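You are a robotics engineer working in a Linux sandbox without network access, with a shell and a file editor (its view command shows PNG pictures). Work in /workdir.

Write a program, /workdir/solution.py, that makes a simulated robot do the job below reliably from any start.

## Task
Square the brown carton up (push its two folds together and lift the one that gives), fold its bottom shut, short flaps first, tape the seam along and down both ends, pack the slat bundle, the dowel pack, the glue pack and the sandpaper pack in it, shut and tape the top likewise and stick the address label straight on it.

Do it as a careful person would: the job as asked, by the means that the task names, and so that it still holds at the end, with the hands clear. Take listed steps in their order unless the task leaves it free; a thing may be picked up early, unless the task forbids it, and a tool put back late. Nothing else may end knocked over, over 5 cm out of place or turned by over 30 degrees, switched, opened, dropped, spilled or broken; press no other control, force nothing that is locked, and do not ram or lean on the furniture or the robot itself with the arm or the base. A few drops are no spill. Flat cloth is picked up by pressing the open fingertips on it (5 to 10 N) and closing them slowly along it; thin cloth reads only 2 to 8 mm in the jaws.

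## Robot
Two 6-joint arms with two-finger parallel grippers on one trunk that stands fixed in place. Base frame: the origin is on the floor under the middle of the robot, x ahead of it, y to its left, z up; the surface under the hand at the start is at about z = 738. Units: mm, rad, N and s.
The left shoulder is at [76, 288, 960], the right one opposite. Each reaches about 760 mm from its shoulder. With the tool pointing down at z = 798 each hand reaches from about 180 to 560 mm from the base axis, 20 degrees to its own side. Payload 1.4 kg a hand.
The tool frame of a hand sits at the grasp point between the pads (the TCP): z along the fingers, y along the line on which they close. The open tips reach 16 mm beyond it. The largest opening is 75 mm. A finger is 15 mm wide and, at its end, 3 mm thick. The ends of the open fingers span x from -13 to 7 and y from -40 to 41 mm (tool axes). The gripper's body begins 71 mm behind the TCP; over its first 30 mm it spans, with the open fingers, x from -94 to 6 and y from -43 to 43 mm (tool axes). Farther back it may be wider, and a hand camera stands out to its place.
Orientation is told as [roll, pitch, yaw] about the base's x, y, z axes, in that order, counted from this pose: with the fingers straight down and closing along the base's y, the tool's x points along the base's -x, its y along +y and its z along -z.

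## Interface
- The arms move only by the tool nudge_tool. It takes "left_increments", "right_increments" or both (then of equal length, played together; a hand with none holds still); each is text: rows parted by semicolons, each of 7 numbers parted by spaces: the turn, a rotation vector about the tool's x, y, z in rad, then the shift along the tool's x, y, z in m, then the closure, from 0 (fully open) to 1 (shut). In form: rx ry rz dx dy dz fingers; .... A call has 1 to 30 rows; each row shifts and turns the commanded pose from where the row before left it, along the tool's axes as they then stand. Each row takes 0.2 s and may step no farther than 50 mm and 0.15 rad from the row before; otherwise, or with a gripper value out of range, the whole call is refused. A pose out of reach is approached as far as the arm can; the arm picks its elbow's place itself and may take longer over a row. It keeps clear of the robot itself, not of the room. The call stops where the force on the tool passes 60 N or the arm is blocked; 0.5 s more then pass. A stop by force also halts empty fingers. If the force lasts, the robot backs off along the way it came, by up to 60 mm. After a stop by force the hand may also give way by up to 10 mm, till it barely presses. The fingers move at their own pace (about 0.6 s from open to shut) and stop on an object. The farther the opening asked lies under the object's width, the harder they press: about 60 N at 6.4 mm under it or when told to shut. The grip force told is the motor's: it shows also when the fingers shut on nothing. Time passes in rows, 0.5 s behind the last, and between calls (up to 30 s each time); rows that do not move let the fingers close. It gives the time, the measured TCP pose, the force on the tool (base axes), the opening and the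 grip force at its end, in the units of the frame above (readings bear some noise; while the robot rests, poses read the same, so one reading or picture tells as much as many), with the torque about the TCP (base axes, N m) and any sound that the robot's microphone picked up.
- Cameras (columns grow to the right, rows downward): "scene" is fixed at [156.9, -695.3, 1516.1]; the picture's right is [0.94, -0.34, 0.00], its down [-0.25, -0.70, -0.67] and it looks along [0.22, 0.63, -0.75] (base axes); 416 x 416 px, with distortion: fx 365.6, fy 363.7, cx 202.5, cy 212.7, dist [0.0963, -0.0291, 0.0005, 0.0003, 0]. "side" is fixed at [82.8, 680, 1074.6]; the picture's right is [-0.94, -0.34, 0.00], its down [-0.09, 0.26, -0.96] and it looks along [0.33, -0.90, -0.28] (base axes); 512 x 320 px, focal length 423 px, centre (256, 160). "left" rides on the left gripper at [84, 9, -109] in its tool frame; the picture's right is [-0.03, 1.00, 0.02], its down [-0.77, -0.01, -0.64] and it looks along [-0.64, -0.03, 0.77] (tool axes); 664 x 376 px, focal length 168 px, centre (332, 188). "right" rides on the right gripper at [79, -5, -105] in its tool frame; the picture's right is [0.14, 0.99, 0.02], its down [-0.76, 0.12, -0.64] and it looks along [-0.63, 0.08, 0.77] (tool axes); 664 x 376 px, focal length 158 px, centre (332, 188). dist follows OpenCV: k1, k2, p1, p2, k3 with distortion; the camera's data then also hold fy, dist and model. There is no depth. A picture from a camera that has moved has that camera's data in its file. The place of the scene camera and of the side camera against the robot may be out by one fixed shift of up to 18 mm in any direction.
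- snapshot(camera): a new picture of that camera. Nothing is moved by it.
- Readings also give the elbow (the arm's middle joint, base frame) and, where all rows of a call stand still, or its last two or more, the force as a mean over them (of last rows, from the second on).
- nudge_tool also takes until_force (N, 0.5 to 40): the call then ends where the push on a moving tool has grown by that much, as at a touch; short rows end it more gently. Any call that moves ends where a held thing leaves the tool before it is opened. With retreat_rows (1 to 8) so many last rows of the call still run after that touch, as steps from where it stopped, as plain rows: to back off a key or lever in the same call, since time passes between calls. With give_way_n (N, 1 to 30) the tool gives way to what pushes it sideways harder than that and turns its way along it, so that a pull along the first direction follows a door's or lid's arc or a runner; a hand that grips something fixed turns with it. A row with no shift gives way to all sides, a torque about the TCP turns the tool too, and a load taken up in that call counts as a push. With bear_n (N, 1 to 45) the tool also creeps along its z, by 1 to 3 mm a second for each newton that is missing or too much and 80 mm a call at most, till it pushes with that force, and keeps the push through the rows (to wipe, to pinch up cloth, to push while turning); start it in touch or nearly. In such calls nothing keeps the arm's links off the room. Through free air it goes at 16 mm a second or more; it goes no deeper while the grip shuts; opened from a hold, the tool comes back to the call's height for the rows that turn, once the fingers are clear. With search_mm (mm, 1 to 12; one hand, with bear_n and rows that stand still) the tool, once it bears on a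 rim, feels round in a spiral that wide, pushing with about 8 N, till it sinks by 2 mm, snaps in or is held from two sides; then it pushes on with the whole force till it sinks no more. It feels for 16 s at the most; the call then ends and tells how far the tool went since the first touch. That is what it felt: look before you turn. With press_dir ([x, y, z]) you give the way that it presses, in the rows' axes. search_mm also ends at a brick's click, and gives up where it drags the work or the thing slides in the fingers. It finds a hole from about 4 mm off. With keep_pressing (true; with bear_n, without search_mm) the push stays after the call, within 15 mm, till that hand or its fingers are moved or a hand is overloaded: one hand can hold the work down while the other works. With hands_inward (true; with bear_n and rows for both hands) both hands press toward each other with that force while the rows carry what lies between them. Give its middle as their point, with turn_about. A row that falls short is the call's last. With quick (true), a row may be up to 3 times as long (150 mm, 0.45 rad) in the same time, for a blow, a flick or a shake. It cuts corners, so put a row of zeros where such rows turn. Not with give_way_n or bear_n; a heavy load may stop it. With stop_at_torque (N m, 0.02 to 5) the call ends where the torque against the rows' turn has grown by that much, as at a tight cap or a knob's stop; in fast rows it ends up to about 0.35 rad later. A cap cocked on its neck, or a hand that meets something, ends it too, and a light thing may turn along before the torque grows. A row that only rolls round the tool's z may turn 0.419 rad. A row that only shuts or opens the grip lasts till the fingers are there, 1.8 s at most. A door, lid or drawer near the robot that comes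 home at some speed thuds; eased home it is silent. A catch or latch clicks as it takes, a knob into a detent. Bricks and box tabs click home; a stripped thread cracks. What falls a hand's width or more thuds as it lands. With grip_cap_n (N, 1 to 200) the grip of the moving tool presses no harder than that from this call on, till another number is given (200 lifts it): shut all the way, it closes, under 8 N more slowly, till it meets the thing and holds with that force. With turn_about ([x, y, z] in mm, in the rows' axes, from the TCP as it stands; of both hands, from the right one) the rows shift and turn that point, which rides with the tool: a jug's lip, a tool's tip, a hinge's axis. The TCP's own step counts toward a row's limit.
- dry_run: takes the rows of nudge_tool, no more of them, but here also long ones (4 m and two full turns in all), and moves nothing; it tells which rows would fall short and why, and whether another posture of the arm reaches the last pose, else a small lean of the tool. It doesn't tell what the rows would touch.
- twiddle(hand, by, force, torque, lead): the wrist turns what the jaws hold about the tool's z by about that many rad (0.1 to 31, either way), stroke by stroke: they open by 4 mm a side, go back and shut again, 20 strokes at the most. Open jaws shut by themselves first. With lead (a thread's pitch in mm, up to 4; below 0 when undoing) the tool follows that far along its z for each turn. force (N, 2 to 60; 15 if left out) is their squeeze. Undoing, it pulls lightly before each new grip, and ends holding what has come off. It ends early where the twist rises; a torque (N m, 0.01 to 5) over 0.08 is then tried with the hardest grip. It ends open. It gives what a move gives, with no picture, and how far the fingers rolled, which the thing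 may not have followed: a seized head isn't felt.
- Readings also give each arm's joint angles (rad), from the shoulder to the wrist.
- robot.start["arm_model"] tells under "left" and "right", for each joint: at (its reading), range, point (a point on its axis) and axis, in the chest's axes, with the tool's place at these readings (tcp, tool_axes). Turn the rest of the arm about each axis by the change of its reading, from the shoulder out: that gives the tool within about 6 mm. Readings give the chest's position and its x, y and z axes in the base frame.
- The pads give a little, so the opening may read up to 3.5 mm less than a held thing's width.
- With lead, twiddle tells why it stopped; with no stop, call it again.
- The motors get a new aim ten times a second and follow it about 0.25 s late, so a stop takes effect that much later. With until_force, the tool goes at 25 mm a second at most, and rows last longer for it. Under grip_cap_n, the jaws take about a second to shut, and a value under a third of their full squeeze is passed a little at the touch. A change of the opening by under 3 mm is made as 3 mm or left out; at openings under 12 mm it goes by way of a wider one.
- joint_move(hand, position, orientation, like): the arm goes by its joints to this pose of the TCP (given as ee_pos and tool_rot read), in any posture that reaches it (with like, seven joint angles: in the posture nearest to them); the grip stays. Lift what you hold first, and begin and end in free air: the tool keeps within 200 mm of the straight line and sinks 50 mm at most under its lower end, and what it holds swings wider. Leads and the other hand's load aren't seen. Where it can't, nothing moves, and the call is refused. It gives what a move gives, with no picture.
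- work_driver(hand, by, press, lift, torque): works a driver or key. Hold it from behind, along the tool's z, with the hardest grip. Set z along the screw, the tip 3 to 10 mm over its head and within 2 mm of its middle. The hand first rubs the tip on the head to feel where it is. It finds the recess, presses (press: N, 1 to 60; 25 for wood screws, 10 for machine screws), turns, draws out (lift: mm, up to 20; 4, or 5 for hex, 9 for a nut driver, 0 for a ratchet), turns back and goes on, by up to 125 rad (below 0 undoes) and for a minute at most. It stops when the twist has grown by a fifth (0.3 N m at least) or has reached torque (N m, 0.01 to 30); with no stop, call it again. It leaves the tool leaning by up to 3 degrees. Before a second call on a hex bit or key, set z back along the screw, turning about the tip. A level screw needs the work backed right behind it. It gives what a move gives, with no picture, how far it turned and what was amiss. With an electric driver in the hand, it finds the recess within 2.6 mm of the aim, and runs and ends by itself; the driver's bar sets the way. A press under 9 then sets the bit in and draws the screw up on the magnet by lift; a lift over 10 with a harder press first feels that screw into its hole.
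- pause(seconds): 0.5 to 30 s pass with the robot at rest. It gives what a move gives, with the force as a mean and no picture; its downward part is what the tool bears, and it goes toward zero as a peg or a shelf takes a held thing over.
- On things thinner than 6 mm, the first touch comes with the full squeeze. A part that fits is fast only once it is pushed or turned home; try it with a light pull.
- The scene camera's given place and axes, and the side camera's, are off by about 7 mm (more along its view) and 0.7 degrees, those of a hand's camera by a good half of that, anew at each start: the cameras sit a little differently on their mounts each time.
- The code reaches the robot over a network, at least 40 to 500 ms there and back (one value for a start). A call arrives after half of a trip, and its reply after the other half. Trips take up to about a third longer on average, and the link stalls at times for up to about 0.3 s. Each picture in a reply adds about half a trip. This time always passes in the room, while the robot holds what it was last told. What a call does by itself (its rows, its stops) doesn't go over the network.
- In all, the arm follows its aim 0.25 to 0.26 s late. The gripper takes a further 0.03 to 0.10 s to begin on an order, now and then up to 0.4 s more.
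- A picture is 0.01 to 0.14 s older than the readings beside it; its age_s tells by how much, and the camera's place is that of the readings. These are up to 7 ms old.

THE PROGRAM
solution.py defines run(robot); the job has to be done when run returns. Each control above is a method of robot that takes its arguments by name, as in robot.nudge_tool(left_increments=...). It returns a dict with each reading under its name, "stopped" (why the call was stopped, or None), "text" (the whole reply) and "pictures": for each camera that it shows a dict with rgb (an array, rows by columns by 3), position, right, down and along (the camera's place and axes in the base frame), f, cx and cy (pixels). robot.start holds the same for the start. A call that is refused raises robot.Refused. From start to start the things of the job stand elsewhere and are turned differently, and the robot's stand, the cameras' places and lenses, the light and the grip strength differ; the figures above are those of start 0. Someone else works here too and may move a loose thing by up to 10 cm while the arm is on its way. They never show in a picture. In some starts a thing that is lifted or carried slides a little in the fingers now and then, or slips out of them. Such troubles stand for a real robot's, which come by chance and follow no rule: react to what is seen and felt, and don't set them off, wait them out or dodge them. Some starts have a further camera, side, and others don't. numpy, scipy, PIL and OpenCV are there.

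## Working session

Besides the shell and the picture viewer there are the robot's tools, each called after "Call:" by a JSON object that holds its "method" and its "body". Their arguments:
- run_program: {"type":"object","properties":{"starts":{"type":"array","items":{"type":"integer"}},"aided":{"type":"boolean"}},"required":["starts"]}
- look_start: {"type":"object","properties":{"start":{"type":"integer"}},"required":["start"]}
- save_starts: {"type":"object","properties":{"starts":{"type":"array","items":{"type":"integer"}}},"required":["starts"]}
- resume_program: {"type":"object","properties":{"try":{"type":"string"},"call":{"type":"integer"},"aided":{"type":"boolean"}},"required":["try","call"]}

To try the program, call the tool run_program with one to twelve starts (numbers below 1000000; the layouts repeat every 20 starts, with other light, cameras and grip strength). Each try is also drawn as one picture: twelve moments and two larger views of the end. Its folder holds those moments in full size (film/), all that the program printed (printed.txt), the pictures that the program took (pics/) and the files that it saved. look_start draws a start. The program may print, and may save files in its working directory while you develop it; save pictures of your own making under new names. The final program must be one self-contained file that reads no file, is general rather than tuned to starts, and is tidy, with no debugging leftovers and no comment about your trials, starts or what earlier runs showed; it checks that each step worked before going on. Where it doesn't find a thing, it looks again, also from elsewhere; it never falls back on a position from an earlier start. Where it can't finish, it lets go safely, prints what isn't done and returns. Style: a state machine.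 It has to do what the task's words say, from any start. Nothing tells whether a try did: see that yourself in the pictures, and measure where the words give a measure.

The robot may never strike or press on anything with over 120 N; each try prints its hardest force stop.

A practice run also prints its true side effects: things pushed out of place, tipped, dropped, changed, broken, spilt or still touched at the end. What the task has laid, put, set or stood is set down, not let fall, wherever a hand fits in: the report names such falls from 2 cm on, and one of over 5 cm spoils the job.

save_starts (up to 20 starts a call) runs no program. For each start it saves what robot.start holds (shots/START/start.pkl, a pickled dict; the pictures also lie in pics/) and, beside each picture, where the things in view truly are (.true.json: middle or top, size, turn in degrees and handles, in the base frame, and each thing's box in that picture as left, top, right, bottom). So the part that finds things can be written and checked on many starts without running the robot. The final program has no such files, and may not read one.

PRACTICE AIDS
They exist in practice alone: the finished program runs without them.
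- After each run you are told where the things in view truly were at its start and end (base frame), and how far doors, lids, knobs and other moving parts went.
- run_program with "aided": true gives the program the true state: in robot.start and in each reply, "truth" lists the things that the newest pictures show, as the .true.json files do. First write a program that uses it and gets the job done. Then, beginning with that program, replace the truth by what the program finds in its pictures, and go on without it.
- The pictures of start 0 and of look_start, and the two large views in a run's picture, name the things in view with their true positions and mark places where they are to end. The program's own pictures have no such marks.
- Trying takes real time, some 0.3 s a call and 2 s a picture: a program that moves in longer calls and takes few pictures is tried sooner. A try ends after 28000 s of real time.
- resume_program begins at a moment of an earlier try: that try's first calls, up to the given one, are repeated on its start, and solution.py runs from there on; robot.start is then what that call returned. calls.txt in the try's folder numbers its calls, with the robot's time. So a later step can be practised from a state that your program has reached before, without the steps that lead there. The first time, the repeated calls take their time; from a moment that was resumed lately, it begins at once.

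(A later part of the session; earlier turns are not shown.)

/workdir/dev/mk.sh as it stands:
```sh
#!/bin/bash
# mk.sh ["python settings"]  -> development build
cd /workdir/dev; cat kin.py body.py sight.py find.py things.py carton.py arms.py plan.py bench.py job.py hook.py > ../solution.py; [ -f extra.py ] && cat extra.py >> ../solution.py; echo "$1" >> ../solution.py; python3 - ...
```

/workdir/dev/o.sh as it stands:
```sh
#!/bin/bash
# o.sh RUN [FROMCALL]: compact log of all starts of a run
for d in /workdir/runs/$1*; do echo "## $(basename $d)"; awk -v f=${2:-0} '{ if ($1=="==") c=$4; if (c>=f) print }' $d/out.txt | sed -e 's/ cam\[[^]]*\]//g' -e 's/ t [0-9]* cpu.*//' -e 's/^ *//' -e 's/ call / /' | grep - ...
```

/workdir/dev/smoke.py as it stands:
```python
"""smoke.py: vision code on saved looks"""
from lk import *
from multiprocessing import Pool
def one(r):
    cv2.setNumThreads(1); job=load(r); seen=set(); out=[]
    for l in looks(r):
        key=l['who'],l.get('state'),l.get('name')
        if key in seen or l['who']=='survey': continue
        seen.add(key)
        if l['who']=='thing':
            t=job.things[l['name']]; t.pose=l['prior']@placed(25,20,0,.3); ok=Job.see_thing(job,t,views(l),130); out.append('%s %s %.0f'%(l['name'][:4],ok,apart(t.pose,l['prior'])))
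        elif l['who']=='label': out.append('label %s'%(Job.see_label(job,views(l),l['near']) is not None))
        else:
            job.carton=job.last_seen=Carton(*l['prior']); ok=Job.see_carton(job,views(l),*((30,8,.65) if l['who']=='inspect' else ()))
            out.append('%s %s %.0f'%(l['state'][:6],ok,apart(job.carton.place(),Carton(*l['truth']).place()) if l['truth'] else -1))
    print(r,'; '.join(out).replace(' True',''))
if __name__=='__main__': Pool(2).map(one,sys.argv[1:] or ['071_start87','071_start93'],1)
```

```bash
cd /workdir/dev; ./mk.sh "TROUBLES=30"; python3 smoke.py 2>&1 | tail -3; cat hook.py; cat q6.py q7.py
```

```text
071_start93 slat 93; recove 3; sand 4; glue 85; dowe 2; lay_ou 2; lay_ou 2; square 3; square 3; stand_ 6; stand_ False 200
   label (12 -6 y-5) q0.70 None
071_start87 slat 3; sand 4; glue 5; dowe 5; lay_ou 7; lay_ou 5; square 1; square 3; stand_ 2; stand_ 4; fold_s 3; fold_s 3; fold_l 3; fold_l 1; tape 3; tape 6; check_ 4; turn_r 2; turn_r 3; tip_ov 2; tip_ov 2; pack 3; pack 2; labe 3; lay_la 2; label; check_ 2

# ================= development harness
import re, pickle, time, traceback, sys, os
np.set_printoptions(precision=0, suppress=True, linewidth=200, floatmode='fixed', formatter={'float':lambda v:'%.0f'%v})
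_out=open('out.txt','w')
def LOG(*a): _out.write(' '.join(map(str,a))+'\n'); _out.flush()
def show(c): return 'C(%.0f %.0f y%.0f p%.0f s%.0f|%.0f %.0f %.0f %.0f)'%(c.x,c.y,*np.degrees(c[3:10]))
def xyy(T): return '(%.0f %.0f y%.0f)'%(T[0,3],T[1,3],np.degrees(yaw_of(T)))
def dsc(R): z=R[:3,2]; return 'az%.0f tilt%.0f cam%s'%(np.degrees(math.atan2(z[1],z[0])),np.degrees(math.acos(np.clip(-z[2],-1,1))),R[:3,0]*10)
class Proxy:
    def __init__(s,r): s.r=r; s.n=0; s.start=r.start; s.Refused=r.Refused; s.truth={}; s.fresh={}; s.t=0
    def take(s,r):
        s.n+=1; s.t=r.get('time',s.t); return r
    def snapshot(s,**k):
        r=s.take(s.r.snapshot(**k)); t={t['name'].replace('brown carton ',''):t for t in r.get('truth') or []}; s.truth.update(t); s.fresh.update(t); return r
    def nudge_tool(s,**k):
        r=s.take(s.r.nudge_tool(**k)); s.fresh={}
        extra=[l for l in r['text'].split('\n') if l and not l.startswith(('stops so','time','left_','right_','chest')) and 'joints allow' not in l]
        if extra: LOG('   >>',s.n,*[e[:150] for e in extra])
        return r
    def pause(s,**k): s.fresh={}; return s.take(s.r.pause(**k))
def true_carton(t,prior,top):
    A=[];B=[]; a=[v for v in (t.get('left wall',{}).get('now'),t.get('right wall',{}).get('now'),180-t['back wall']['now'] if 'back wall' in t else None) if v is not None]
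    if not a: return None
    s,c=math.sin(rad(a[0])),math.cos(rad(a[0])); W=dict(front=(87*s,87*c,50.5),back=(-87*s,-87*c,50.5),left=(0,122,46.5),right=(0,-122,46.5))
    for n,(px,py,h) in W.items():
        for e,sg in(('top',1),('bottom',-1)):
            k='%s %s flap'%(n,e)
            if k in t: A.append([px,py,sg*h]); B.append(t[k]['pivot'])
        k=n+' wall' if n!='front' else 'brown carton'
        if k in t: A.append([px,py,0]); B.append(t[k]['centre'])
    A=np.array(A,float);B=np.array(B,float)
    if len(A)<3 or np.linalg.svd(A-A.mean(0))[1][1]<20: return None
    R=Rotation.align_vectors(B-B.mean(0),A-A.mean(0))[0].as_matrix(); p=B.mean(0)-R@A.mean(0)
    RP[0]=frame(p,R); top=top and R[2,2]>-.7; z=R[:,2]*(1 if top else -1); x=R[:,1]; lying=abs(z[2])<.7
    x=x*np.sign(np.cross(z,x)[2] if lying else x[:2]@(math.cos(prior.yaw),math.sin(prior.yaw))); M=np.column_stack([x,np.cross(z,x),z]).T@R
    b=M@(*W['back'][:2],0); fl=list(prior[6:10]); miss=[]
    for n,w in W.items():
        d=M@(*w[:2],0); side=(0 if d[0]>0 else 2) if n in('left','right') else (1 if d[1]>0 else 3); k='%s %s flap'%(n,'top' if top else 'bottom')
        if k in t: fl[side]=rad(t[k]['now'])
        else: miss.append(side)
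    tilt=np.degrees(max(abs(x[2]),abs(z[2]) if lying else math.acos(np.clip(z[2],-1,1))))
    other=[round(v['now']) for k,v in t.items() if ('bottom' if top else 'top')+' flap' in k and abs(v['now']-90*top)>6]
    return Carton(p[0],p[1],prior.floor,math.atan2(x[1],x[0]),SQUARE*lying,math.atan(b[0]/b[1]),*fl,SQUARE*top),miss,('TILT %.0f '%tilt if tilt>4 else '')+('other %s'%other if other else '')
class Dev(Job):
    looks=[]
    def truth(s):
        r=s.arms.robot; return true_carton(r.fresh,s.carton,bool(s.carton.other_flaps))
    def see_carton(s,views,*a,**k):
        r=s.arms.robot; who=sys._getframe(1).f_code.co_name; prior=s.carton
        if FAKE: return True
        t=s.truth()
        if t is None and r.truth: r.snapshot(camera='scene'); t=s.truth()
        if SAVE: Dev.looks.append(dict(call=r.n,who=who,state=s.state,prior=tuple(prior),truth=t and tuple(t[0]),miss=t and t[1],note=t and t[2],views=[dict(v.__dict__,image=cv2.imencode('.png',np.uint8(np.exp(v.image)-7.5))[1],free=np.packbits(v.free)) for v in views]))
        if TRUE_CARTON:
            ok=t is not None
            if ok: s.carton=t[0]
            LOG('  ',r.n,who,show(s.carton),*(t[1:] if ok else ['NONE']))
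        else:
            ok=Job.see_carton(s,views,*a,**k); bad=False
            if t:
                d=np.array(s.carton)-t[0]; d[3]=wrap(d[3],math.pi); d[[6+i for i in t[1]]]=0
                if max(t[0].flap1,t[0].flap3)>.3: d[[6,8]]=0
                bad=np.hypot(*d[:2])>9 or np.abs(d[3:6]).max()>.07 or np.abs(d[6:10]).max()>.2 and s.state!='tape' or 'TILT' in t[2]
            LOG('  ',r.n,who,show(s.carton),NOTE.pop(),*([] if ok else ['!! FAILED']),*(['!! true',show(t[0]),t[2]] if bad else []))
        return ok
    def see_thing(s,thing,views,reach):
        if FAKE: return True
        b=thing.pose; ok=Job.see_thing(s,thing,views,reach); t=s.arms.robot.fresh.get({'tape gun':'red tape gun','label':'address label'}.get(thing.name,thing.name))
        if SAVE: Dev.looks.append(dict(call=s.arms.robot.n,who='thing',name=thing.name,prior=b,half=thing.half,truth=t,views=[dict(v.__dict__,image=cv2.imencode('.png',np.uint8(np.exp(v.image)-7.5))[1],free=np.packbits(v.free)) for v in views]))
        LOG('  ',s.arms.robot.n,'see',thing.name[:5],len(views),ok,xyy(thing.pose),'d%.0f'%apart(b,thing.pose),*(['err',np.r_[thing.pose[:2,3]-t['centre'][:2],np.degrees(wrap(yaw_of(thing.pose)-rad(t['yaw']),SQUARE))]] if t else []),NOTE.pop()); NOTE.clear(); return ok
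    def part_with(s,*a): return None if FAKE else Job.part_with(s,*a)
    def see_label(s,views,near): return near if FAKE else Job.see_label(s,views,near)
    def plan(s,options,scenes,purpose):
        t=time.process_time(); ways=Job.plan(s,options,scenes,purpose)
        LOG('  ',s.arms.robot.n,'plan',purpose,'%.0f'%LAST[0],*['%s %s'%(h[0],dsc(options[h].poses[w,1])) for h,w in ways.items()]); return ways
    def choose_places(s):
        f=FAKE and '/tmp/fake/%d/places.pkl'%s.arms.robot.r.layout
        if f and os.path.exists(f): s.places=pickle.load(open(f,'rb')); return s.clear_space
        r=Job.choose_places(s)
        if f: pickle.dump(s.places,open(f,'wb'))
        return r
    def take_stock(s,views):
        if not FAKE:
            try: Job.take_stock(s,views)
            finally: Dev.looks.append(dict(call=s.arms.robot.n,who='survey',truth=dict(s.arms.robot.truth),floor=s.floor,table=s.table,views=[dict(v.__dict__,image=cv2.imencode('.png',np.uint8(np.exp(v.image)-7.5))[1],free=np.packbits(v.free)) for v in views]))
            T=s.arms.robot.truth; LOG('   found',*['%s %.0f/%.2f'%(n[:4],np.linalg.norm(t.pose[:2,3]-T[k]['centre'][:2]),t.clarity) for n,t in s.things.items() for k in [{'tape gun':'red tape gun','label':'address label'}.get(n,n)] if k in T],'floor err %.1f'%(s.floor+11.5-T['slat bundle']['centre'][2]) if T else ''); return
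        F=pickle.load(open('/workdir/dev/found.pkl','rb')); N=s.arms.robot.r.layout; s.table,th=F[N%20]; s.floor=s.table[2,3]+50; rng=np.random.default_rng(N)
        D=np.eye(4) if N<20 else placed(*rng.uniform(-4,4,2),0) if N<1000 else placed(400+rng.uniform(-25,25),rng.uniform(-40,40),0,rad(rng.uniform(-8,8)))@placed(-400,0,0); s.table=D@s.table
        for n,(p,h) in th.items():
            k=s.things[n]=Thing(n); k.pose,k.half=D@p,h
            if N>=20 and n in PACKS[1:]: k.half=vec(*KINDS[n][0])*rng.uniform(.95,1.07); k.pose[2,3]=s.floor+k.half[2]
        s.carton=s.last_seen=Carton(0,0,s.floor,0,SQUARE,rad(88)).moved(s.things.pop('flat carton').pose)
def why(hand,T,boxes,opening=0,carried=NO_BALLS,other=None):
    q,m=joints_for(hand,T); b=arm_balls(hand,q,opening,carried); g=np.array([gap_to_box(b,*x)[0] for x in boxes]); i,j=np.unravel_index(g.argmin(),g.shape)
    LOG('     why',hand,T[:3,3],dsc(T),'q',np.round(q,2).tolist(),'m %.2f self %.0f box %d ball %d gap %.0f'%(m,gap_to_self(hand,b)[0],i,j-len(carried),g.min()),'' if other is None else 'other %.0f'%gap_between(b,other)[0])
_moves=open('moves.txt','w'); _play=Arms.play; FLOOR=[0]
def play(s,tracks,**k):
    try: _play(s,tracks,**k)
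    finally: _moves.write('%d '%s.robot.n+' | '.join('%s %s e%s F%s w%.0f'%(h[0],s.tip(h)-FLOOR[0]*EZ,s.tip(h)-apply(s.aimed[h],TIP),vec(*s.reading[h+'_force']),s.width(h)) for h in HANDS if h in tracks or np.linalg.norm(s.reading[h+'_force'])>4)+'\n'); _moves.flush()
Arms.play=play
_route=Arms.route
def route(s,h,g,b,alone=False):
    p=_route(s,h,g,b,alone)
    if not p:
        for T in (s.aimed[h],g): why(h,T,b,s.width(h),s.carried[h],s.balls(OTHER[h]))
    return p
Arms.route=route
NOTE=[]; RP=[0]; LAST=[0]; _choose=choose
def choose(*a):
    r=_choose(*a); LAST[0]=r[0]; return r
def dump(job):
    d=dict(job.__dict__); d['arms']={k:v for k,v in job.arms.__dict__.items() if k not in('robot','look')}; d['things']={n:t.__dict__ for n,t in job.things.items()}; d['packed']=[t.name for t in job.packed]; d['carton']=job.carton and tuple(job.carton); d['held']={}; d['views']=[]; d['lost']=[]; d['last_seen']=d['interrupted']=None
    return pickle.dumps(d)
def PEEK(job,*cams):
    if FAKE: return
    r=job.arms.robot
    for c in cams or ('scene',):
        try: r.snapshot(camera=c)
        except r.Refused: r.snapshot(camera='scene')
    t=job.truth(); LOG('     peek',r.n,*(['axis %.0f'%np.degrees(math.acos(np.clip(-RP[0][2,2],-1,1)))] if t else []),*([show(t[0]),t[2]] if t else []),*[job.arms.tip(h)-(0,0,job.floor) for h in HANDS],*([{k:v for k,v in r.fresh.get('address label',{}).items() if k not in('name','box','size')}] if 'label' in job.state else []))
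def pack_views(views): return [dict(v.__dict__,image=cv2.imencode('.png',np.uint8(np.exp(v.image)-7.5))[1],free=np.packbits(v.free)) for v in views]
def TRUE_LABEL(job,near,views):
    r=job.arms.robot; t=r.fresh.get('address label'); Dev.looks.append(dict(call=r.n,who='label',near=near,truth=t,views=pack_views(views)))
    return t and 'true %s tilt %d'%(xyy(inverse(near)@placed(*t['centre'],yaw_of(near)+wrap(rad(t['yaw']+90)-yaw_of(near),math.pi))),t['tilt'])
def TROUBLE(job,n,e):
    LOG('TROUBLE',job.arms.robot.n,n,e,'%.0f'%LAST[0],'>'.join(f.name for f in traceback.extract_tb(e.__traceback__)[2:]))
    if job.carton and not isinstance(e,Moved): PEEK(job)
def run(robot):
    global FAKE
    FAKE=type(robot).__name__=='Fake'; r=Proxy(robot); states={}; Dev.looks=[]
    global RESUME
    if isinstance(RESUME,list): RESUME=min(RESUME,key=lambda R:np.abs(np.subtract(pickle.loads(pickle.load(open(R[0]+'/states.pkl','rb'))[R[1]])['arms']['reading']['right_ee_pos'],robot.start['right_ee_pos'])).max())
    if RESUME:
        d=pickle.loads(pickle.load(open(RESUME[0]+'/states.pkl','rb'))[RESUME[1]]); r.start=d['arms']['reading']; job=Dev(r); a=job.arms; a.__dict__.update(d.pop('arms')); job.__dict__.update(d); r.n=RESUME[1]
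        job.things={n:Thing(n) for n in d['things']}
        for n,t in job.things.items(): t.__dict__.update(d['things'][n])
        job.packed=[job.things[n] for n in d['packed']]; job.carton=job.last_seen=Carton(*d['carton']); job.setbacks.clear(); job.visits.clear(); state=getattr(job,RESUME[2] or job.state)
        if FAKE: robot.T=dict(a.command); robot.start.update(a.reading)
        gun=job.things['tape gun']
        if gun.home is None: gun.home=d.get('gun_home')
        if RESUME[3:]:
            r.n=RESUME[3]; a.reading=robot.start; a.command['right']=a.read_pose('right'); a.rests['right']=1; a.opening={'right':0,'left':75.}
            if np.linalg.norm((a.command['left']-a.read_pose('left'))[:3,3])>15: a.command['left']=a.read_pose('left'); a.rests['left']=1
            a.aimed={h:a.pose(h) for h in HANDS}; job.held={'right':(gun,TAPING_GRIP)}; job.interrupted=job.tape; state=job.recover
    else: job=Dev(r); state=job.survey
    if FAKE: robot.job=job; job.arms.look=lambda h:type('V',(),dict(pose=job.arms.pose(h)@CAMERA,hand=h,project=lambda p:p,colours=lambda p:p,shows=lambda p:p[...,0]<0))
    try:
        while state:
            FLOOR[0]=job.floor; n=job.state=state.__name__
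            if n!='recover': states.setdefault(r.n,dump(job))
            LOG('==',n,'call',r.n,'t %.0f cpu %.0f'%(r.t,time.process_time()))
            if n==STOP[0] and job.strips>=STOP[1] or max(job.setbacks.values(),default=0)>=TROUBLES or job.visits[n]>(30 if n in("stand_up","recover") else 15): LOG('STOP',n); break
            state=job.advance(state)
            if FAKE and os.environ.get('PACKS') and state==job.fold_short:
                job.carton=job.carton._replace(other_flaps=SQUARE,shear=0.); state=None if job.packed else job.pack
            if n=='choose_places': LOG('   floor %.1f'%job.floor,show(job.carton),*[k+xyy(T) for k,T in job.places.items()])
        else: LOG('DONE')
    except Exception: LOG('CRASH',traceback.format_exc()[-900:])
    pickle.dump(states,open('states.pkl','wb'))
    if SAVE and not FAKE: pickle.dump(Dev.looks,open('looks.pkl','wb'))
RESUME=None; STOP=('',0); TROUBLES=3; TRUE_CARTON=False; SAVE=True
import re,glob,numpy as np
R=[]
for f in sorted(glob.glob('/workdir/runs/0[78]*/out.txt')):
    t=open(f).read()
    for m in re.finditer(r'glance (C\([^)]*\))[^\n]*\n((?:     push [^\n]*\n)+)[^\n]*inspect (C\([^)]*\))([^\n]*)',t):
        P=np.array(re.findall(r'push (\d+) F([\d.]+) -> (-?\d+) r(\d+)',m[2]),float); R.append((f[14:26].split('/')[0],len(P),P[-1],P[:,3].min(),m[1],m[3],m[4]))
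print(len(R),np.percentile([r[3] for r in R],[0,1,2,5,10,50]))
for r in R:
    if r[1]==9 and r[2][2]<r[2][0]-6 or r[3]<40 or 'true' in r[6]: print(r[0],r[1],r[2].tolist(),r[3],r[4][r[4].index(' s'):],r[5][r[5].index(' s'):],r[6][-22:] if 'true' in r[6] else '')
import re,glob,numpy as np
from collections import defaultdict
R=defaultdict(list)
for f in sorted(glob.glob('/workdir/runs/0[789]*/out.txt')):
    t=open(f).read()
    for m in re.finditer(r'plan fold the flaps (\d+) (l az\S+ tilt\d+)[^r]*(r az\S+ tilt\d+)[^\n]*\n[^\n]*glance C\([^|]*s(-?\d+)\|([^)]*)\)[^\n]*\n((?:     push [^\n]*\n)+)[^\n]*inspect (C\([^)]*\))([^\n]*)',t):
        P=np.array(re.findall(r'push (\d+) F([\d.]+) -> (-?\d+) r(\d+)',m[6]),float); a=[int(x) for x in m[5].split()]
        if max(a[1],a[3])>10: continue
        R[m[3] if a[0]<=a[2] else m[2]].append('%s:s%s/%d/%d/F%d'%(f[23:26].strip('/'),m[4],min(a[0],a[2]),P[-1,2],P[-1,1]) if P[-1,2]<94 or P[-1,1]>8 or P[-1,3]<40 else '.')
for k in sorted(R): print(k,len(R[k]),' '.join(x for x in R[k] if x!='.'))
```

```bash
cd /workdir; ls runs | tail -3; tail -2 solution.py
```

```text
094_start214
094_start216
094_start218
RESUME=None; STOP=('',0); TROUBLES=3; TRUE_CARTON=False; SAVE=True
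TROUBLES=30
```

Call:
{"method": "run_program", "body": {"starts": [201,209,214,218], "aided": true}}

```text
start 201: the program ran to its end; ended at 1901 s after 1023 calls; force stops 0; side effects: none; picture: runs/095_start201/film.png
truly, at the start (base frame, mm): brown carton middle [365.0, 106.0, 750.0], turned -54.0 degrees; slat bundle middle [406.0, 437.0, 760.0], turned -125.0 degrees; brown carton inside top [329.0, 80.0, 836.0], turned -54.0 degrees; dowel pack middle [254.0, 376.0, 764.0], turned 35.0 degrees; glue pack middle [581.0, 242.0, 765.0], turned -59.0 degrees; sandpaper pack middle [598.0, 100.0, 760.0], turned 136.0 degrees; address label middle [758.0, -226.0, 823.0], turned -83.0 degrees; brown carton front bottom flap middle [289.0, 51.0, 750.0], turned to 0.0 degrees (shut 90.0, open 0.0); brown carton left wall middle [344.0, 135.0, 757.0], turned to 2.0 degrees (shut 90.0, open 0.0); brown carton left top flap middle [417.0, 188.0, 757.0], turned to 0.0 degrees (shut 90.0, open 0.0); brown carton left bottom flap middle [272.0, 81.0, 757.0], turned to 0.0 degrees (shut 90.0, open 0.0); brown carton back bottom flap middle [390.0, -86.0, 760.0], turned to 0.0 degrees (shut 90.0, open 0.0); brown carton front top flap middle [441.0, 162.0, 750.0], turned to 0.0 degrees (shut 90.0, open 0.0); brown carton back wall middle [465.0, -31.0, 760.0], turned to 178.0 degrees (shut 90.0, open 0.0); brown carton back top flap middle [541.0, 25.0, 760.0], turned to 0.0 degrees (shut 90.0, open 0.0)
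truly, at the end (base frame, mm): brown carton middle [480.0, 27.0, 800.0], turned -67.0 degrees; slat bundle middle [432.0, 9.0, 767.0], turned -69.0 degrees; brown carton inside top [400.0, -7.0, 756.0], turned -67.0 degrees; dowel pack middle [361.0, 1.0, 795.0], turned 109.0 degrees; glue pack middle [421.0, 29.0, 796.0], turned 112.0 degrees; sandpaper pack middle [359.0, 5.0, 767.0], turned -70.0 degrees; address label middle [358.0, -26.0, 853.0], turned 24.0 degrees; brown carton right top flap middle [430.0, -79.0, 847.0], turned to 89.9 degrees (shut 90.0, open 0.0); brown carton right wall middle [447.0, -119.0, 800.0], turned to 89.9 degrees (shut 90.0, open 0.0); brown carton back top flap middle [359.0, -24.0, 851.0], turned to 90.2 degrees (shut 90.0, open 0.0); red tape gun middle [518.0, -355.0, 777.0], turned -30.0 degrees; brown carton front top flap middle [440.0, 10.0, 851.0], turned to 90.2 degrees (shut 90.0, open 0.0); brown carton back wall middle [320.0, -41.0, 800.0], turned to 90.1 degrees (shut 90.0, open 0.0); brown carton back bottom flap middle [359.0, -24.0, 750.0], turned to 90.0 degrees (shut 90.0, open 0.0); brown carton left top flap middle [369.0, 65.0, 847.0], turned to 89.9 degrees (shut 90.0, open 0.0); brown carton front bottom flap middle [440.0, 10.0, 750.0], turned to 90.0 degrees (shut 90.0, open 0.0)
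truly, parts that move: brown carton front bottom flap turns from 90 (shut) to 0 (open) degrees: 0 at the start, -1.4 to 90.4 on the way, 90 at the end; brown carton left wall turns from 90 (shut) to 0 (open) degrees: 2 at the start, 2 to 135 on the way, 89.9 at the end; brown carton left top flap turns from 90 (shut) to 0 (open) degrees: 0 at the start, 0 to 100.5 on the way, 89.9 at the end; brown carton left bottom flap turns from 90 (shut) to 0 (open) degrees: 0 at the start, 0 to 159.4 on the way, 89.7 at the end; brown carton back bottom flap turns from 90 (shut) to 0 (open) degrees: 0 at the start, -22.7 to 90.3 on the way, 90 at the end; brown carton front top flap turns from 90 (shut) to 0 (open) degrees: 0 at the start, -2.9 to 90.3 on the way, 90.2 at the end; brown carton back wall turns from 90 (shut) to 0 (open) degrees: 178 at the start, 45 to 178 on the way, 90.1 at the end; brown carton back top flap turns from 90 (shut) to 0 (open) degrees: 0 at the start, -21.7 to 90.3 on the way, 90.2 at the end
fold long: the flap hasn't gone down
withdraw: the left arm met something on its way
withdraw: the left arm met something on its way
withdraw: the left arm met something on its way
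withdraw: the left arm met something on its way
withdraw: the left arm met something on its way
withdraw: the left arm met something on its way
Not done: the last check

start 209: the program ran to its end; ended at 2204 s after 1189 calls; force stops 0; side effects: none; picture: runs/095_start209/film.png
truly, at the start (base frame, mm): brown carton middle [412.0, -93.0, 738.0], turned -84.0 degrees; slat bundle middle [380.0, 155.0, 748.0], turned 173.0 degrees; brown carton inside top [367.0, -98.0, 825.0], turned -84.0 degrees; dowel pack middle [625.0, -21.0, 754.0], turned -53.0 degrees; glue pack middle [542.0, 182.0, 755.0], turned -47.0 degrees; sandpaper pack middle [424.0, 291.0, 750.0], turned -135.0 degrees; address label middle [603.0, -431.0, 812.0], turned -123.0 degrees; brown carton front bottom flap middle [319.0, -104.0, 738.0], turned to 0.0 degrees (shut 90.0, open 0.0); brown carton back bottom flap middle [337.0, -273.0, 748.0], turned to 0.0 degrees (shut 90.0, open 0.0); brown carton left bottom flap middle [319.0, -69.0, 745.0], turned to 0.0 degrees (shut 90.0, open 0.0); brown carton back wall middle [431.0, -262.0, 748.0], turned to 178.0 degrees (shut 90.0, open 0.0); brown carton left wall middle [408.0, -59.0, 745.0], turned to 2.0 degrees (shut 90.0, open 0.0); brown carton front top flap middle [505.0, -83.0, 738.0], turned to 0.0 degrees (shut 90.0, open 0.0); brown carton back top flap middle [524.0, -252.0, 748.0], turned to 0.0 degrees (shut 90.0, open 0.0); brown carton left top flap middle [497.0, -49.0, 745.0], turned to 0.0 degrees (shut 90.0, open 0.0); red tape gun middle [315.0, -515.0, 766.0], turned 58.0 degrees
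truly, at the end (base frame, mm): brown carton middle [470.0, -9.0, 789.0], turned -90.0 degrees; slat bundle middle [424.0, -8.0, 756.0], turned -90.0 degrees; brown carton inside top [384.0, -8.0, 744.0], turned -90.0 degrees; dowel pack middle [352.0, -11.0, 785.0], turned 94.0 degrees; glue pack middle [416.0, 18.0, 786.0], turned 92.0 degrees; sandpaper pack middle [351.0, 17.0, 756.0], turned 92.0 degrees; address label middle [342.0, -9.0, 842.0], turned -1.0 degrees; red tape gun middle [318.0, -516.0, 766.0], turned 63.0 degrees; label feeder middle [624.0, -446.0, 774.0], turned -123.0 degrees; brown carton right wall middle [382.0, -130.0, 789.0], turned to 89.9 degrees (shut 90.0, open 0.0); brown carton right top flap middle [383.0, -87.0, 836.0], turned to 89.8 degrees (shut 90.0, open 0.0); brown carton left wall middle [384.0, 114.0, 789.0], turned to 89.9 degrees (shut 90.0, open 0.0); brown carton left top flap middle [384.0, 71.0, 836.0], turned to 89.8 degrees (shut 90.0, open 0.0)
truly, parts that move: brown carton front bottom flap turns from 90 (shut) to 0 (open) degrees: 0 at the start, -6.7 to 90.4 on the way, 90 at the end; brown carton back bottom flap turns from 90 (shut) to 0 (open) degrees: 0 at the start, -22.8 to 90.3 on the way, 90 at the end; brown carton left bottom flap turns from 90 (shut) to 0 (open) degrees: 0 at the start, 0 to 160.1 on the way, 89.7 at the end; brown carton back wall turns from 90 (shut) to 0 (open) degrees: 178 at the start, 45 to 178 on the way, 90.1 at the end; brown carton left wall turns from 90 (shut) to 0 (open) degrees: 2 at the start, 2 to 135 on the way, 89.9 at the end; brown carton front top flap turns from 90 (shut) to 0 (open) degrees: 0 at the start, -2.8 to 90.3 on the way, 90.1 at the end; brown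 carton back top flap turns from 90 (shut) to 0 (open) degrees: 0 at the start, -18.6 to 90.2 on the way, 90.1 at the end; brown carton left top flap turns from 90 (shut) to 0 (open) degrees: 0 at the start, 0 to 109.7 on the way, 89.8 at the end
clear space: the move ended early: stopped in row 10 (left hand): the held thing left the tool; the commanded pose is now the measured one
fold short: the flap hasn't gone down
tape: the move ended early: stopped in row 6 (right hand): the held thing left the tool; the commanded pose is now the measured one
tip over: the carton has slipped out
tape: the move ended early: stopped in row 5 (right hand): the held thing left the tool; the commanded pose is now the measured one

start 214: the program ran to its end; ended at 1254 s after 628 calls; force stops 0; side effects: none; picture: runs/095_start214/film.png
truly, at the start (base frame, mm): brown carton middle [249.0, -142.0, 735.0], turned -121.0 degrees; slat bundle middle [428.0, 175.0, 745.0], turned 142.0 degrees; brown carton inside top [211.0, -120.0, 822.0], turned -121.0 degrees; dowel pack middle [444.0, -17.0, 749.0], turned -74.0 degrees; glue pack middle [581.0, -81.0, 750.0], turned -62.0 degrees; sandpaper pack middle [413.0, -267.0, 745.0], turned -138.0 degrees; address label middle [255.0, -546.0, 809.0], turned -121.0 degrees; brown carton back top flap middle [244.0, -336.0, 745.0], turned to 0.0 degrees (shut 90.0, open 0.0); brown carton back wall middle [163.0, -289.0, 745.0], turned to 178.0 degrees (shut 90.0, open 0.0); brown carton front top flap middle [330.0, -190.0, 735.0], turned to 0.0 degrees (shut 90.0, open 0.0); label feeder middle [277.0, -559.0, 771.0], turned -121.0 degrees; brown carton left top flap middle [345.0, -158.0, 742.0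], turned to 0.0 degrees (shut 90.0, open 0.0); brown carton back bottom flap middle [82.0, -241.0, 745.0], turned to 0.0 degrees (shut 90.0, open 0.0); brown carton left wall middle [267.0, -112.0, 742.0], turned to 2.0 degrees (shut 90.0, open 0.0); brown carton front bottom flap middle [168.0, -95.0, 735.0], turned to 0.0 degrees (shut 90.0, open 0.0); carton leaflet middle [605.0, -393.0, 866.0], turned -121.0 degrees
truly, at the end (base frame, mm): brown carton middle [453.0, 30.0, 870.0], turned 112.0 degrees; slat bundle middle [581.0, 213.0, 745.0], turned 120.0 degrees; brown carton inside top [373.0, -3.0, 915.0], turned 112.0 degrees; dowel pack middle [420.0, 376.0, 749.0], turned 0.0 degrees; glue pack middle [388.0, -641.0, 750.0], turned -120.0 degrees; sandpaper pack middle [364.0, -436.0, 745.0], turned -120.0 degrees; address label middle [255.0, -546.0, 809.0], turned -121.0 degrees; label feeder middle [277.0, -559.0, 771.0], turned -121.0 degrees; carton leaflet middle [633.0, -418.0, 866.0], turned -121.0 degrees; brown carton right wall middle [326.0, 113.0, 870.0], turned to 87.7 degrees (shut 90.0, open 0.0); brown carton left wall middle [417.0, -113.0, 870.0], turned to 87.7 degrees (shut 90.0, open 0.0); red tape gun middle [530.0, -313.0, 763.0], turned 66.0 degrees; brown carton right bottom flap middle [340.0, 72.0, 915.0], turned to 92.5 degrees (shut 90.0, open 0.0); brown carton left bottom flap middle [403.0, -73.0, 912.0], turned to 96.6 degrees (shut 90.0, open 0.0); brown carton right top flap middle [326.0, 113.0, 780.0], turned to -0.0 degrees (shut 90.0, open 0.0); brown carton left top flap middle [417.0, -112.0, 780.0], turned to 1.3 degrees (shut 90.0, open 0.0)
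truly, parts that move: brown carton back top flap turns from 90 (shut) to 0 (open) degrees: 0 at the start, 0 to 3 on the way, 0.2 at the end; brown carton back wall turns from 90 (shut) to 0 (open) degrees: 178 at the start, 45 to 178 on the way, 92.3 at the end; brown carton front top flap turns from 90 (shut) to 0 (open) degrees: 0 at the start, 0 to 1 on the way, 0.8 at the end; brown carton left top flap turns from 90 (shut) to 0 (open) degrees: 0 at the start, 0 to 2.2 on the way, 1.3 at the end; brown carton back bottom flap turns from 90 (shut) to 0 (open) degrees: 0 at the start, -23.3 to 90.3 on the way, 90.2 at the end; brown carton left wall turns from 90 (shut) to 0 (open) degrees: 2 at the start, 2 to 135 on the way, 87.7 at the end; brown carton front bottom flap turns from 90 (shut) to 0 (open) degrees: 0 at the start, -3.1 to 90.4 on the way, 90.4 at the end; brown carton left bottom flap turns from 90 (shut) to 0 (open) degrees: 0 at the start, 0 to 160.6 on the way, 96.6 at the end
survey: the leaflet isn't found
tape: the move ended early: stopped in row 4 (right hand): the held thing left the tool; the commanded pose is now the measured one
ready gun: cannot reshape array of size 0 into shape (0,newaxis,3)
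ready gun: cannot reshape array of size 0 into shape (0,newaxis,3)
ready gun: there is no room to move the tape gun
ready gun: cannot reshape array of size 0 into shape (0,newaxis,3)
ready gun: cannot reshape array of size 0 into shape (0,newaxis,3)
ready gun: cannot reshape array of size 0 into shape (0,newaxis,3)
Not done: shutting and taping its bottom, packing it, shutting and taping its top, sticking the label on

start 218: the program ran to its end; ended at 709 s after 394 calls; force stops 0; side effects: none; picture: runs/095_start218/film.png
truly, at the start (base frame, mm): brown carton middle [313.0, -82.0, 738.0], turned -69.0 degrees; slat bundle middle [371.0, 151.0, 747.0], turned -11.0 degrees; brown carton inside top [271.0, -98.0, 824.0], turned -69.0 degrees; dowel pack middle [588.0, 211.0, 752.0], turned 19.0 degrees; glue pack middle [579.0, -119.0, 753.0], turned 175.0 degrees; sandpaper pack middle [370.0, 251.0, 748.0], turned -121.0 degrees; address label middle [584.0, -389.0, 811.0], turned -97.0 degrees; brown carton front bottom flap middle [226.0, -116.0, 738.0], turned to 0.0 degrees (shut 90.0, open 0.0); brown carton back bottom flap middle [288.0, -274.0, 747.0], turned to 0.0 degrees (shut 90.0, open 0.0); brown carton back wall middle [375.0, -240.0, 747.0], turned to 178.0 degrees (shut 90.0, open 0.0); brown carton left bottom flap middle [216.0, -82.0, 744.0], turned to 0.0 degrees (shut 90.0, open 0.0); brown carton left wall middle [300.0, -49.0, 744.0], turned to 2.0 degrees (shut 90.0, open 0.0); brown carton right bottom flap middle [304.0, -305.0, 741.0], turned to -0.0 degrees (shut 90.0, open 0.0); brown carton front top flap middle [400.0, -48.0, 738.0], turned to 0.0 degrees (shut 90.0, open 0.0); brown carton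 back top flap middle [462.0, -206.0, 747.0], turned to 0.0 degrees (shut 90.0, open 0.0); brown carton left top flap middle [384.0, -16.0, 744.0], turned to 0.0 degrees (shut 90.0, open 0.0)
truly, at the end (base frame, mm): brown carton middle [299.0, -35.0, 872.0], turned -67.0 degrees; slat bundle middle [258.0, 377.0, 747.0], turned 80.0 degrees; brown carton inside top [379.0, -1.0, 917.0], turned -67.0 degrees; dowel pack middle [440.0, 417.0, 752.0], turned 80.0 degrees; glue pack middle [225.0, -638.0, 753.0], turned 101.0 degrees; sandpaper pack middle [359.0, 439.0, 748.0], turned -100.0 degrees; address label middle [584.0, -389.0, 811.0], turned -97.0 degrees; red tape gun middle [329.0, -494.0, 765.0], turned 8.0 degrees; brown carton right bottom flap middle [418.0, -88.0, 950.0], turned to 44.6 degrees (shut 90.0, open 0.0); brown carton left bottom flap middle [343.0, 79.0, 950.0], turned to 44.4 degrees (shut 90.0, open 0.0); brown carton right wall middle [428.0, -117.0, 872.0], turned to 87.2 degrees (shut 90.0, open 0.0); brown carton left wall middle [333.0, 108.0, 872.0], turned to 87.2 degrees (shut 90.0, open 0.0); label feeder middle [609.0, -393.0, 773.0], turned -97.0 degrees; brown carton front bottom flap middle [298.0, -35.0, 966.0], turned to -1.5 degrees (shut 90.0, open 0.0); brown carton back bottom flap middle [468.0, 28.0, 966.0], turned to -9.2 degrees (shut 90.0, open 0.0); brown carton right top flap middle [428.0, -117.0, 782.0], turned to -0.0 degrees (shut 90.0, open 0.0)
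truly, parts that move: brown carton front bottom flap turns from 90 (shut) to 0 (open) degrees: 0 at the start, -6.6 to 1.2 on the way, -1.5 at the end; brown carton back bottom flap turns from 90 (shut) to 0 (open) degrees: 0 at the start, -23 to 0 on the way, -9.2 at the end; brown carton back wall turns from 90 (shut) to 0 (open) degrees: 178 at the start, 45 to 178 on the way, 92.8 at the end; brown carton left bottom flap turns from 90 (shut) to 0 (open) degrees: 0 at the start, 0 to 76.5 on the way, 44.4 at the end; brown carton left wall turns from 90 (shut) to 0 (open) degrees: 2 at the start, 2 to 135 on the way, 87.2 at the end; brown carton right bottom flap turns from 90 (shut) to 0 (open) degrees: -0 at the start, -1.4 to 77.1 on the way, 44.6 at the end; brown carton front top flap turns from 90 (shut) to 0 (open) degrees: 0 at the start, 0 to 1.2 on the way, 0.9 at the end; brown carton back top flap turns from 90 (shut) to 0 (open) degrees: 0 at the start, 0 to 1.7 on the way, 1.7 at the end
clear space: the glue pack has moved
fold short: the flap hasn't gone down
fold short: the flap hasn't gone down
fold short: the flap hasn't gone down
fold short: the flap hasn't gone down
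fold short: the flap hasn't gone down
fold short: the flap hasn't gone down
Not done: shutting and taping its bottom, packing it, shutting and taping its top, sticking the label on
```

```bash
cd /workdir/dev; ./o.sh ../runs/095_start218 150 | cut -c1-170 | head -90
```

```text
## 095_start218
== square 172
== stand_up 172
173 plan move the carton 19 l az-36 tilt69
188 inspect C(350 39 y-74 p0 s12|-17 -8 -2 0) q0.56 !! true C(351 41 y-74 p0 s12|0 -6 0 1) 
== stand_up 188
189 plan move the carton 35 l az-74 tilt30
202 inspect C(385 -16 y-64 p0 s11|0 -7 -3 1) q0.62
== stand_up 202
202 plan move the carton 32 l az-72 tilt45
215 inspect C(378 -11 y-66 p0 s6|1 -10 -1 0) q0.62
== stand_up 215
== fold_short 215
216 plan crease a flap 26 r az18 tilt30
232 inspect C(380 -9 y-65 p0 s6|24 -10 -1 1) q0.66
== stand_up 232
== fold_short 232
234 plan crease a flap 22 r az18 tilt30
250 inspect C(381 -8 y-66 p0 s5|26 -8 25 -2) q0.68
== stand_up 250
== fold_short 250
250 plan fold the flaps 27 l az-51 tilt30 r az65 tilt50
push 42 F2.0 -> 35 r57 slid 0
push 52 F3.8 -> 41 r57 slid 0
push 58 F6.1 -> 48 r56 slid 0
push 65 F8.4 -> 53 r56 slid 0
push 70 F10.9 -> 56 r56 slid 0
push 73 F12.0 -> 57 r57 slid 0
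push 74 F12.0 -> 58 r57 slid 0
push 75 F12.0 -> 58 r56 slid 0
push 75 F12.0 -> 58 r57 slid 0
TROUBLE 268 fold_short the flap hasn't gone down 27 fold_one>push_flap
peek 269 axis 0 C(381 -6 y-66 p0 s4|25 -7 62 -4)  [337 83 241] [441 -151 170]
== recover 269
275 inspect C(381 -4 y-66 p0 s4|25 -9 62 -4) q0.79
== stand_up 275
== fold_short 275
275 plan fold the flaps 27 l az-77 tilt30 r az82 tilt50
push 42 F2.0 -> 37 r57 slid 3
push 54 F3.6 -> 48 r56 slid 3
push 65 F5.2 -> 61 r54 slid 3
push 78 F6.5 -> 68 r54 slid 4
push 85 F8.7 -> 68 r54 slid 4
push 85 F12.0 -> 68 r55 slid 4
push 85 F12.0 -> 69 r54 slid 4
push 86 F12.0 -> 69 r54 slid 4
push 86 F12.0 -> 69 r54 slid 4
TROUBLE 291 fold_short the flap hasn't gone down 27 fold_one>push_flap
peek 292 axis 0 C(380 -6 y-66 p0 s4|45 -9 35 -1)  [322 139 171] [420 -95 243]
== recover 292
298 inspect C(379 -5 y-66 p0 s3|45 -12 35 -2) q0.81
== stand_up 298
== fold_short 298
298 plan fold the flaps 52 l az-65 tilt50 r az77 tilt30
push 52 F2.0 -> 46 r59 slid 2
push 63 F3.7 -> 54 r59 slid 2
push 71 F5.8 -> 58 r59 slid 2
push 75 F8.4 -> 61 r59 slid 2
push 78 F11.2 -> 64 r58 slid 2
push 81 F12.0 -> 65 r57 slid 2
push 82 F12.0 -> 65 r57 slid 2
push 82 F12.0 -> 66 r57 slid 2
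push 83 F12.0 -> 66 r58 slid 2
TROUBLE 314 fold_short the flap hasn't gone down 52 fold_one>push_flap
peek 315 axis 0 C(381 -5 y-67 p0 s3|45 -9 42 -2)  [338 85 241] [439 -151 171]
== recover 315
321 inspect C(380 -5 y-67 p0 s2|45 -11 44 -3) q0.76
== stand_up 321
== fold_short 321
321 plan fold the flaps 52 l az-82 tilt50 r az72 tilt20
push 61 F2.0 -> 53 r57 slid 5
push 70 F4.0 -> 58 r56 slid 6
push 75 F6.5 -> 61 r57 slid 5
push 78 F9.2 -> 63 r56 slid 6
push 80 F12.0 -> 65 r56 slid 5
push 82 F12.0 -> 67 r55 slid 6
push 84 F12.0 -> 68 r55 slid 6
push 85 F12.0 -> 68 r54 slid 6
push 85 F12.0 -> 68 r54 slid 6
TROUBLE 337 fold_short the flap hasn't gone down 52 fold_one>push_flap
peek 338 axis 0 C(381 -5 y-67 p0 s3|45 -9 44 -2)  [343 88 240] [438 -149 171]
== recover 338
344 inspect C(379 -8 y-68 p0 s2|46 -11 45 -3) q0.69
== stand_up 344
== fold_short 344
344 plan fold the flaps 52 l az-57 tilt40 r az58 tilt60
push 62 F2.0 -> 50 r59 slid 3
push 67 F4.5 -> 56 r58 slid 3
push 73 F6.9 -> 58 r58 slid 4
push 75 F9.8 -> 60 r58 slid 4
```

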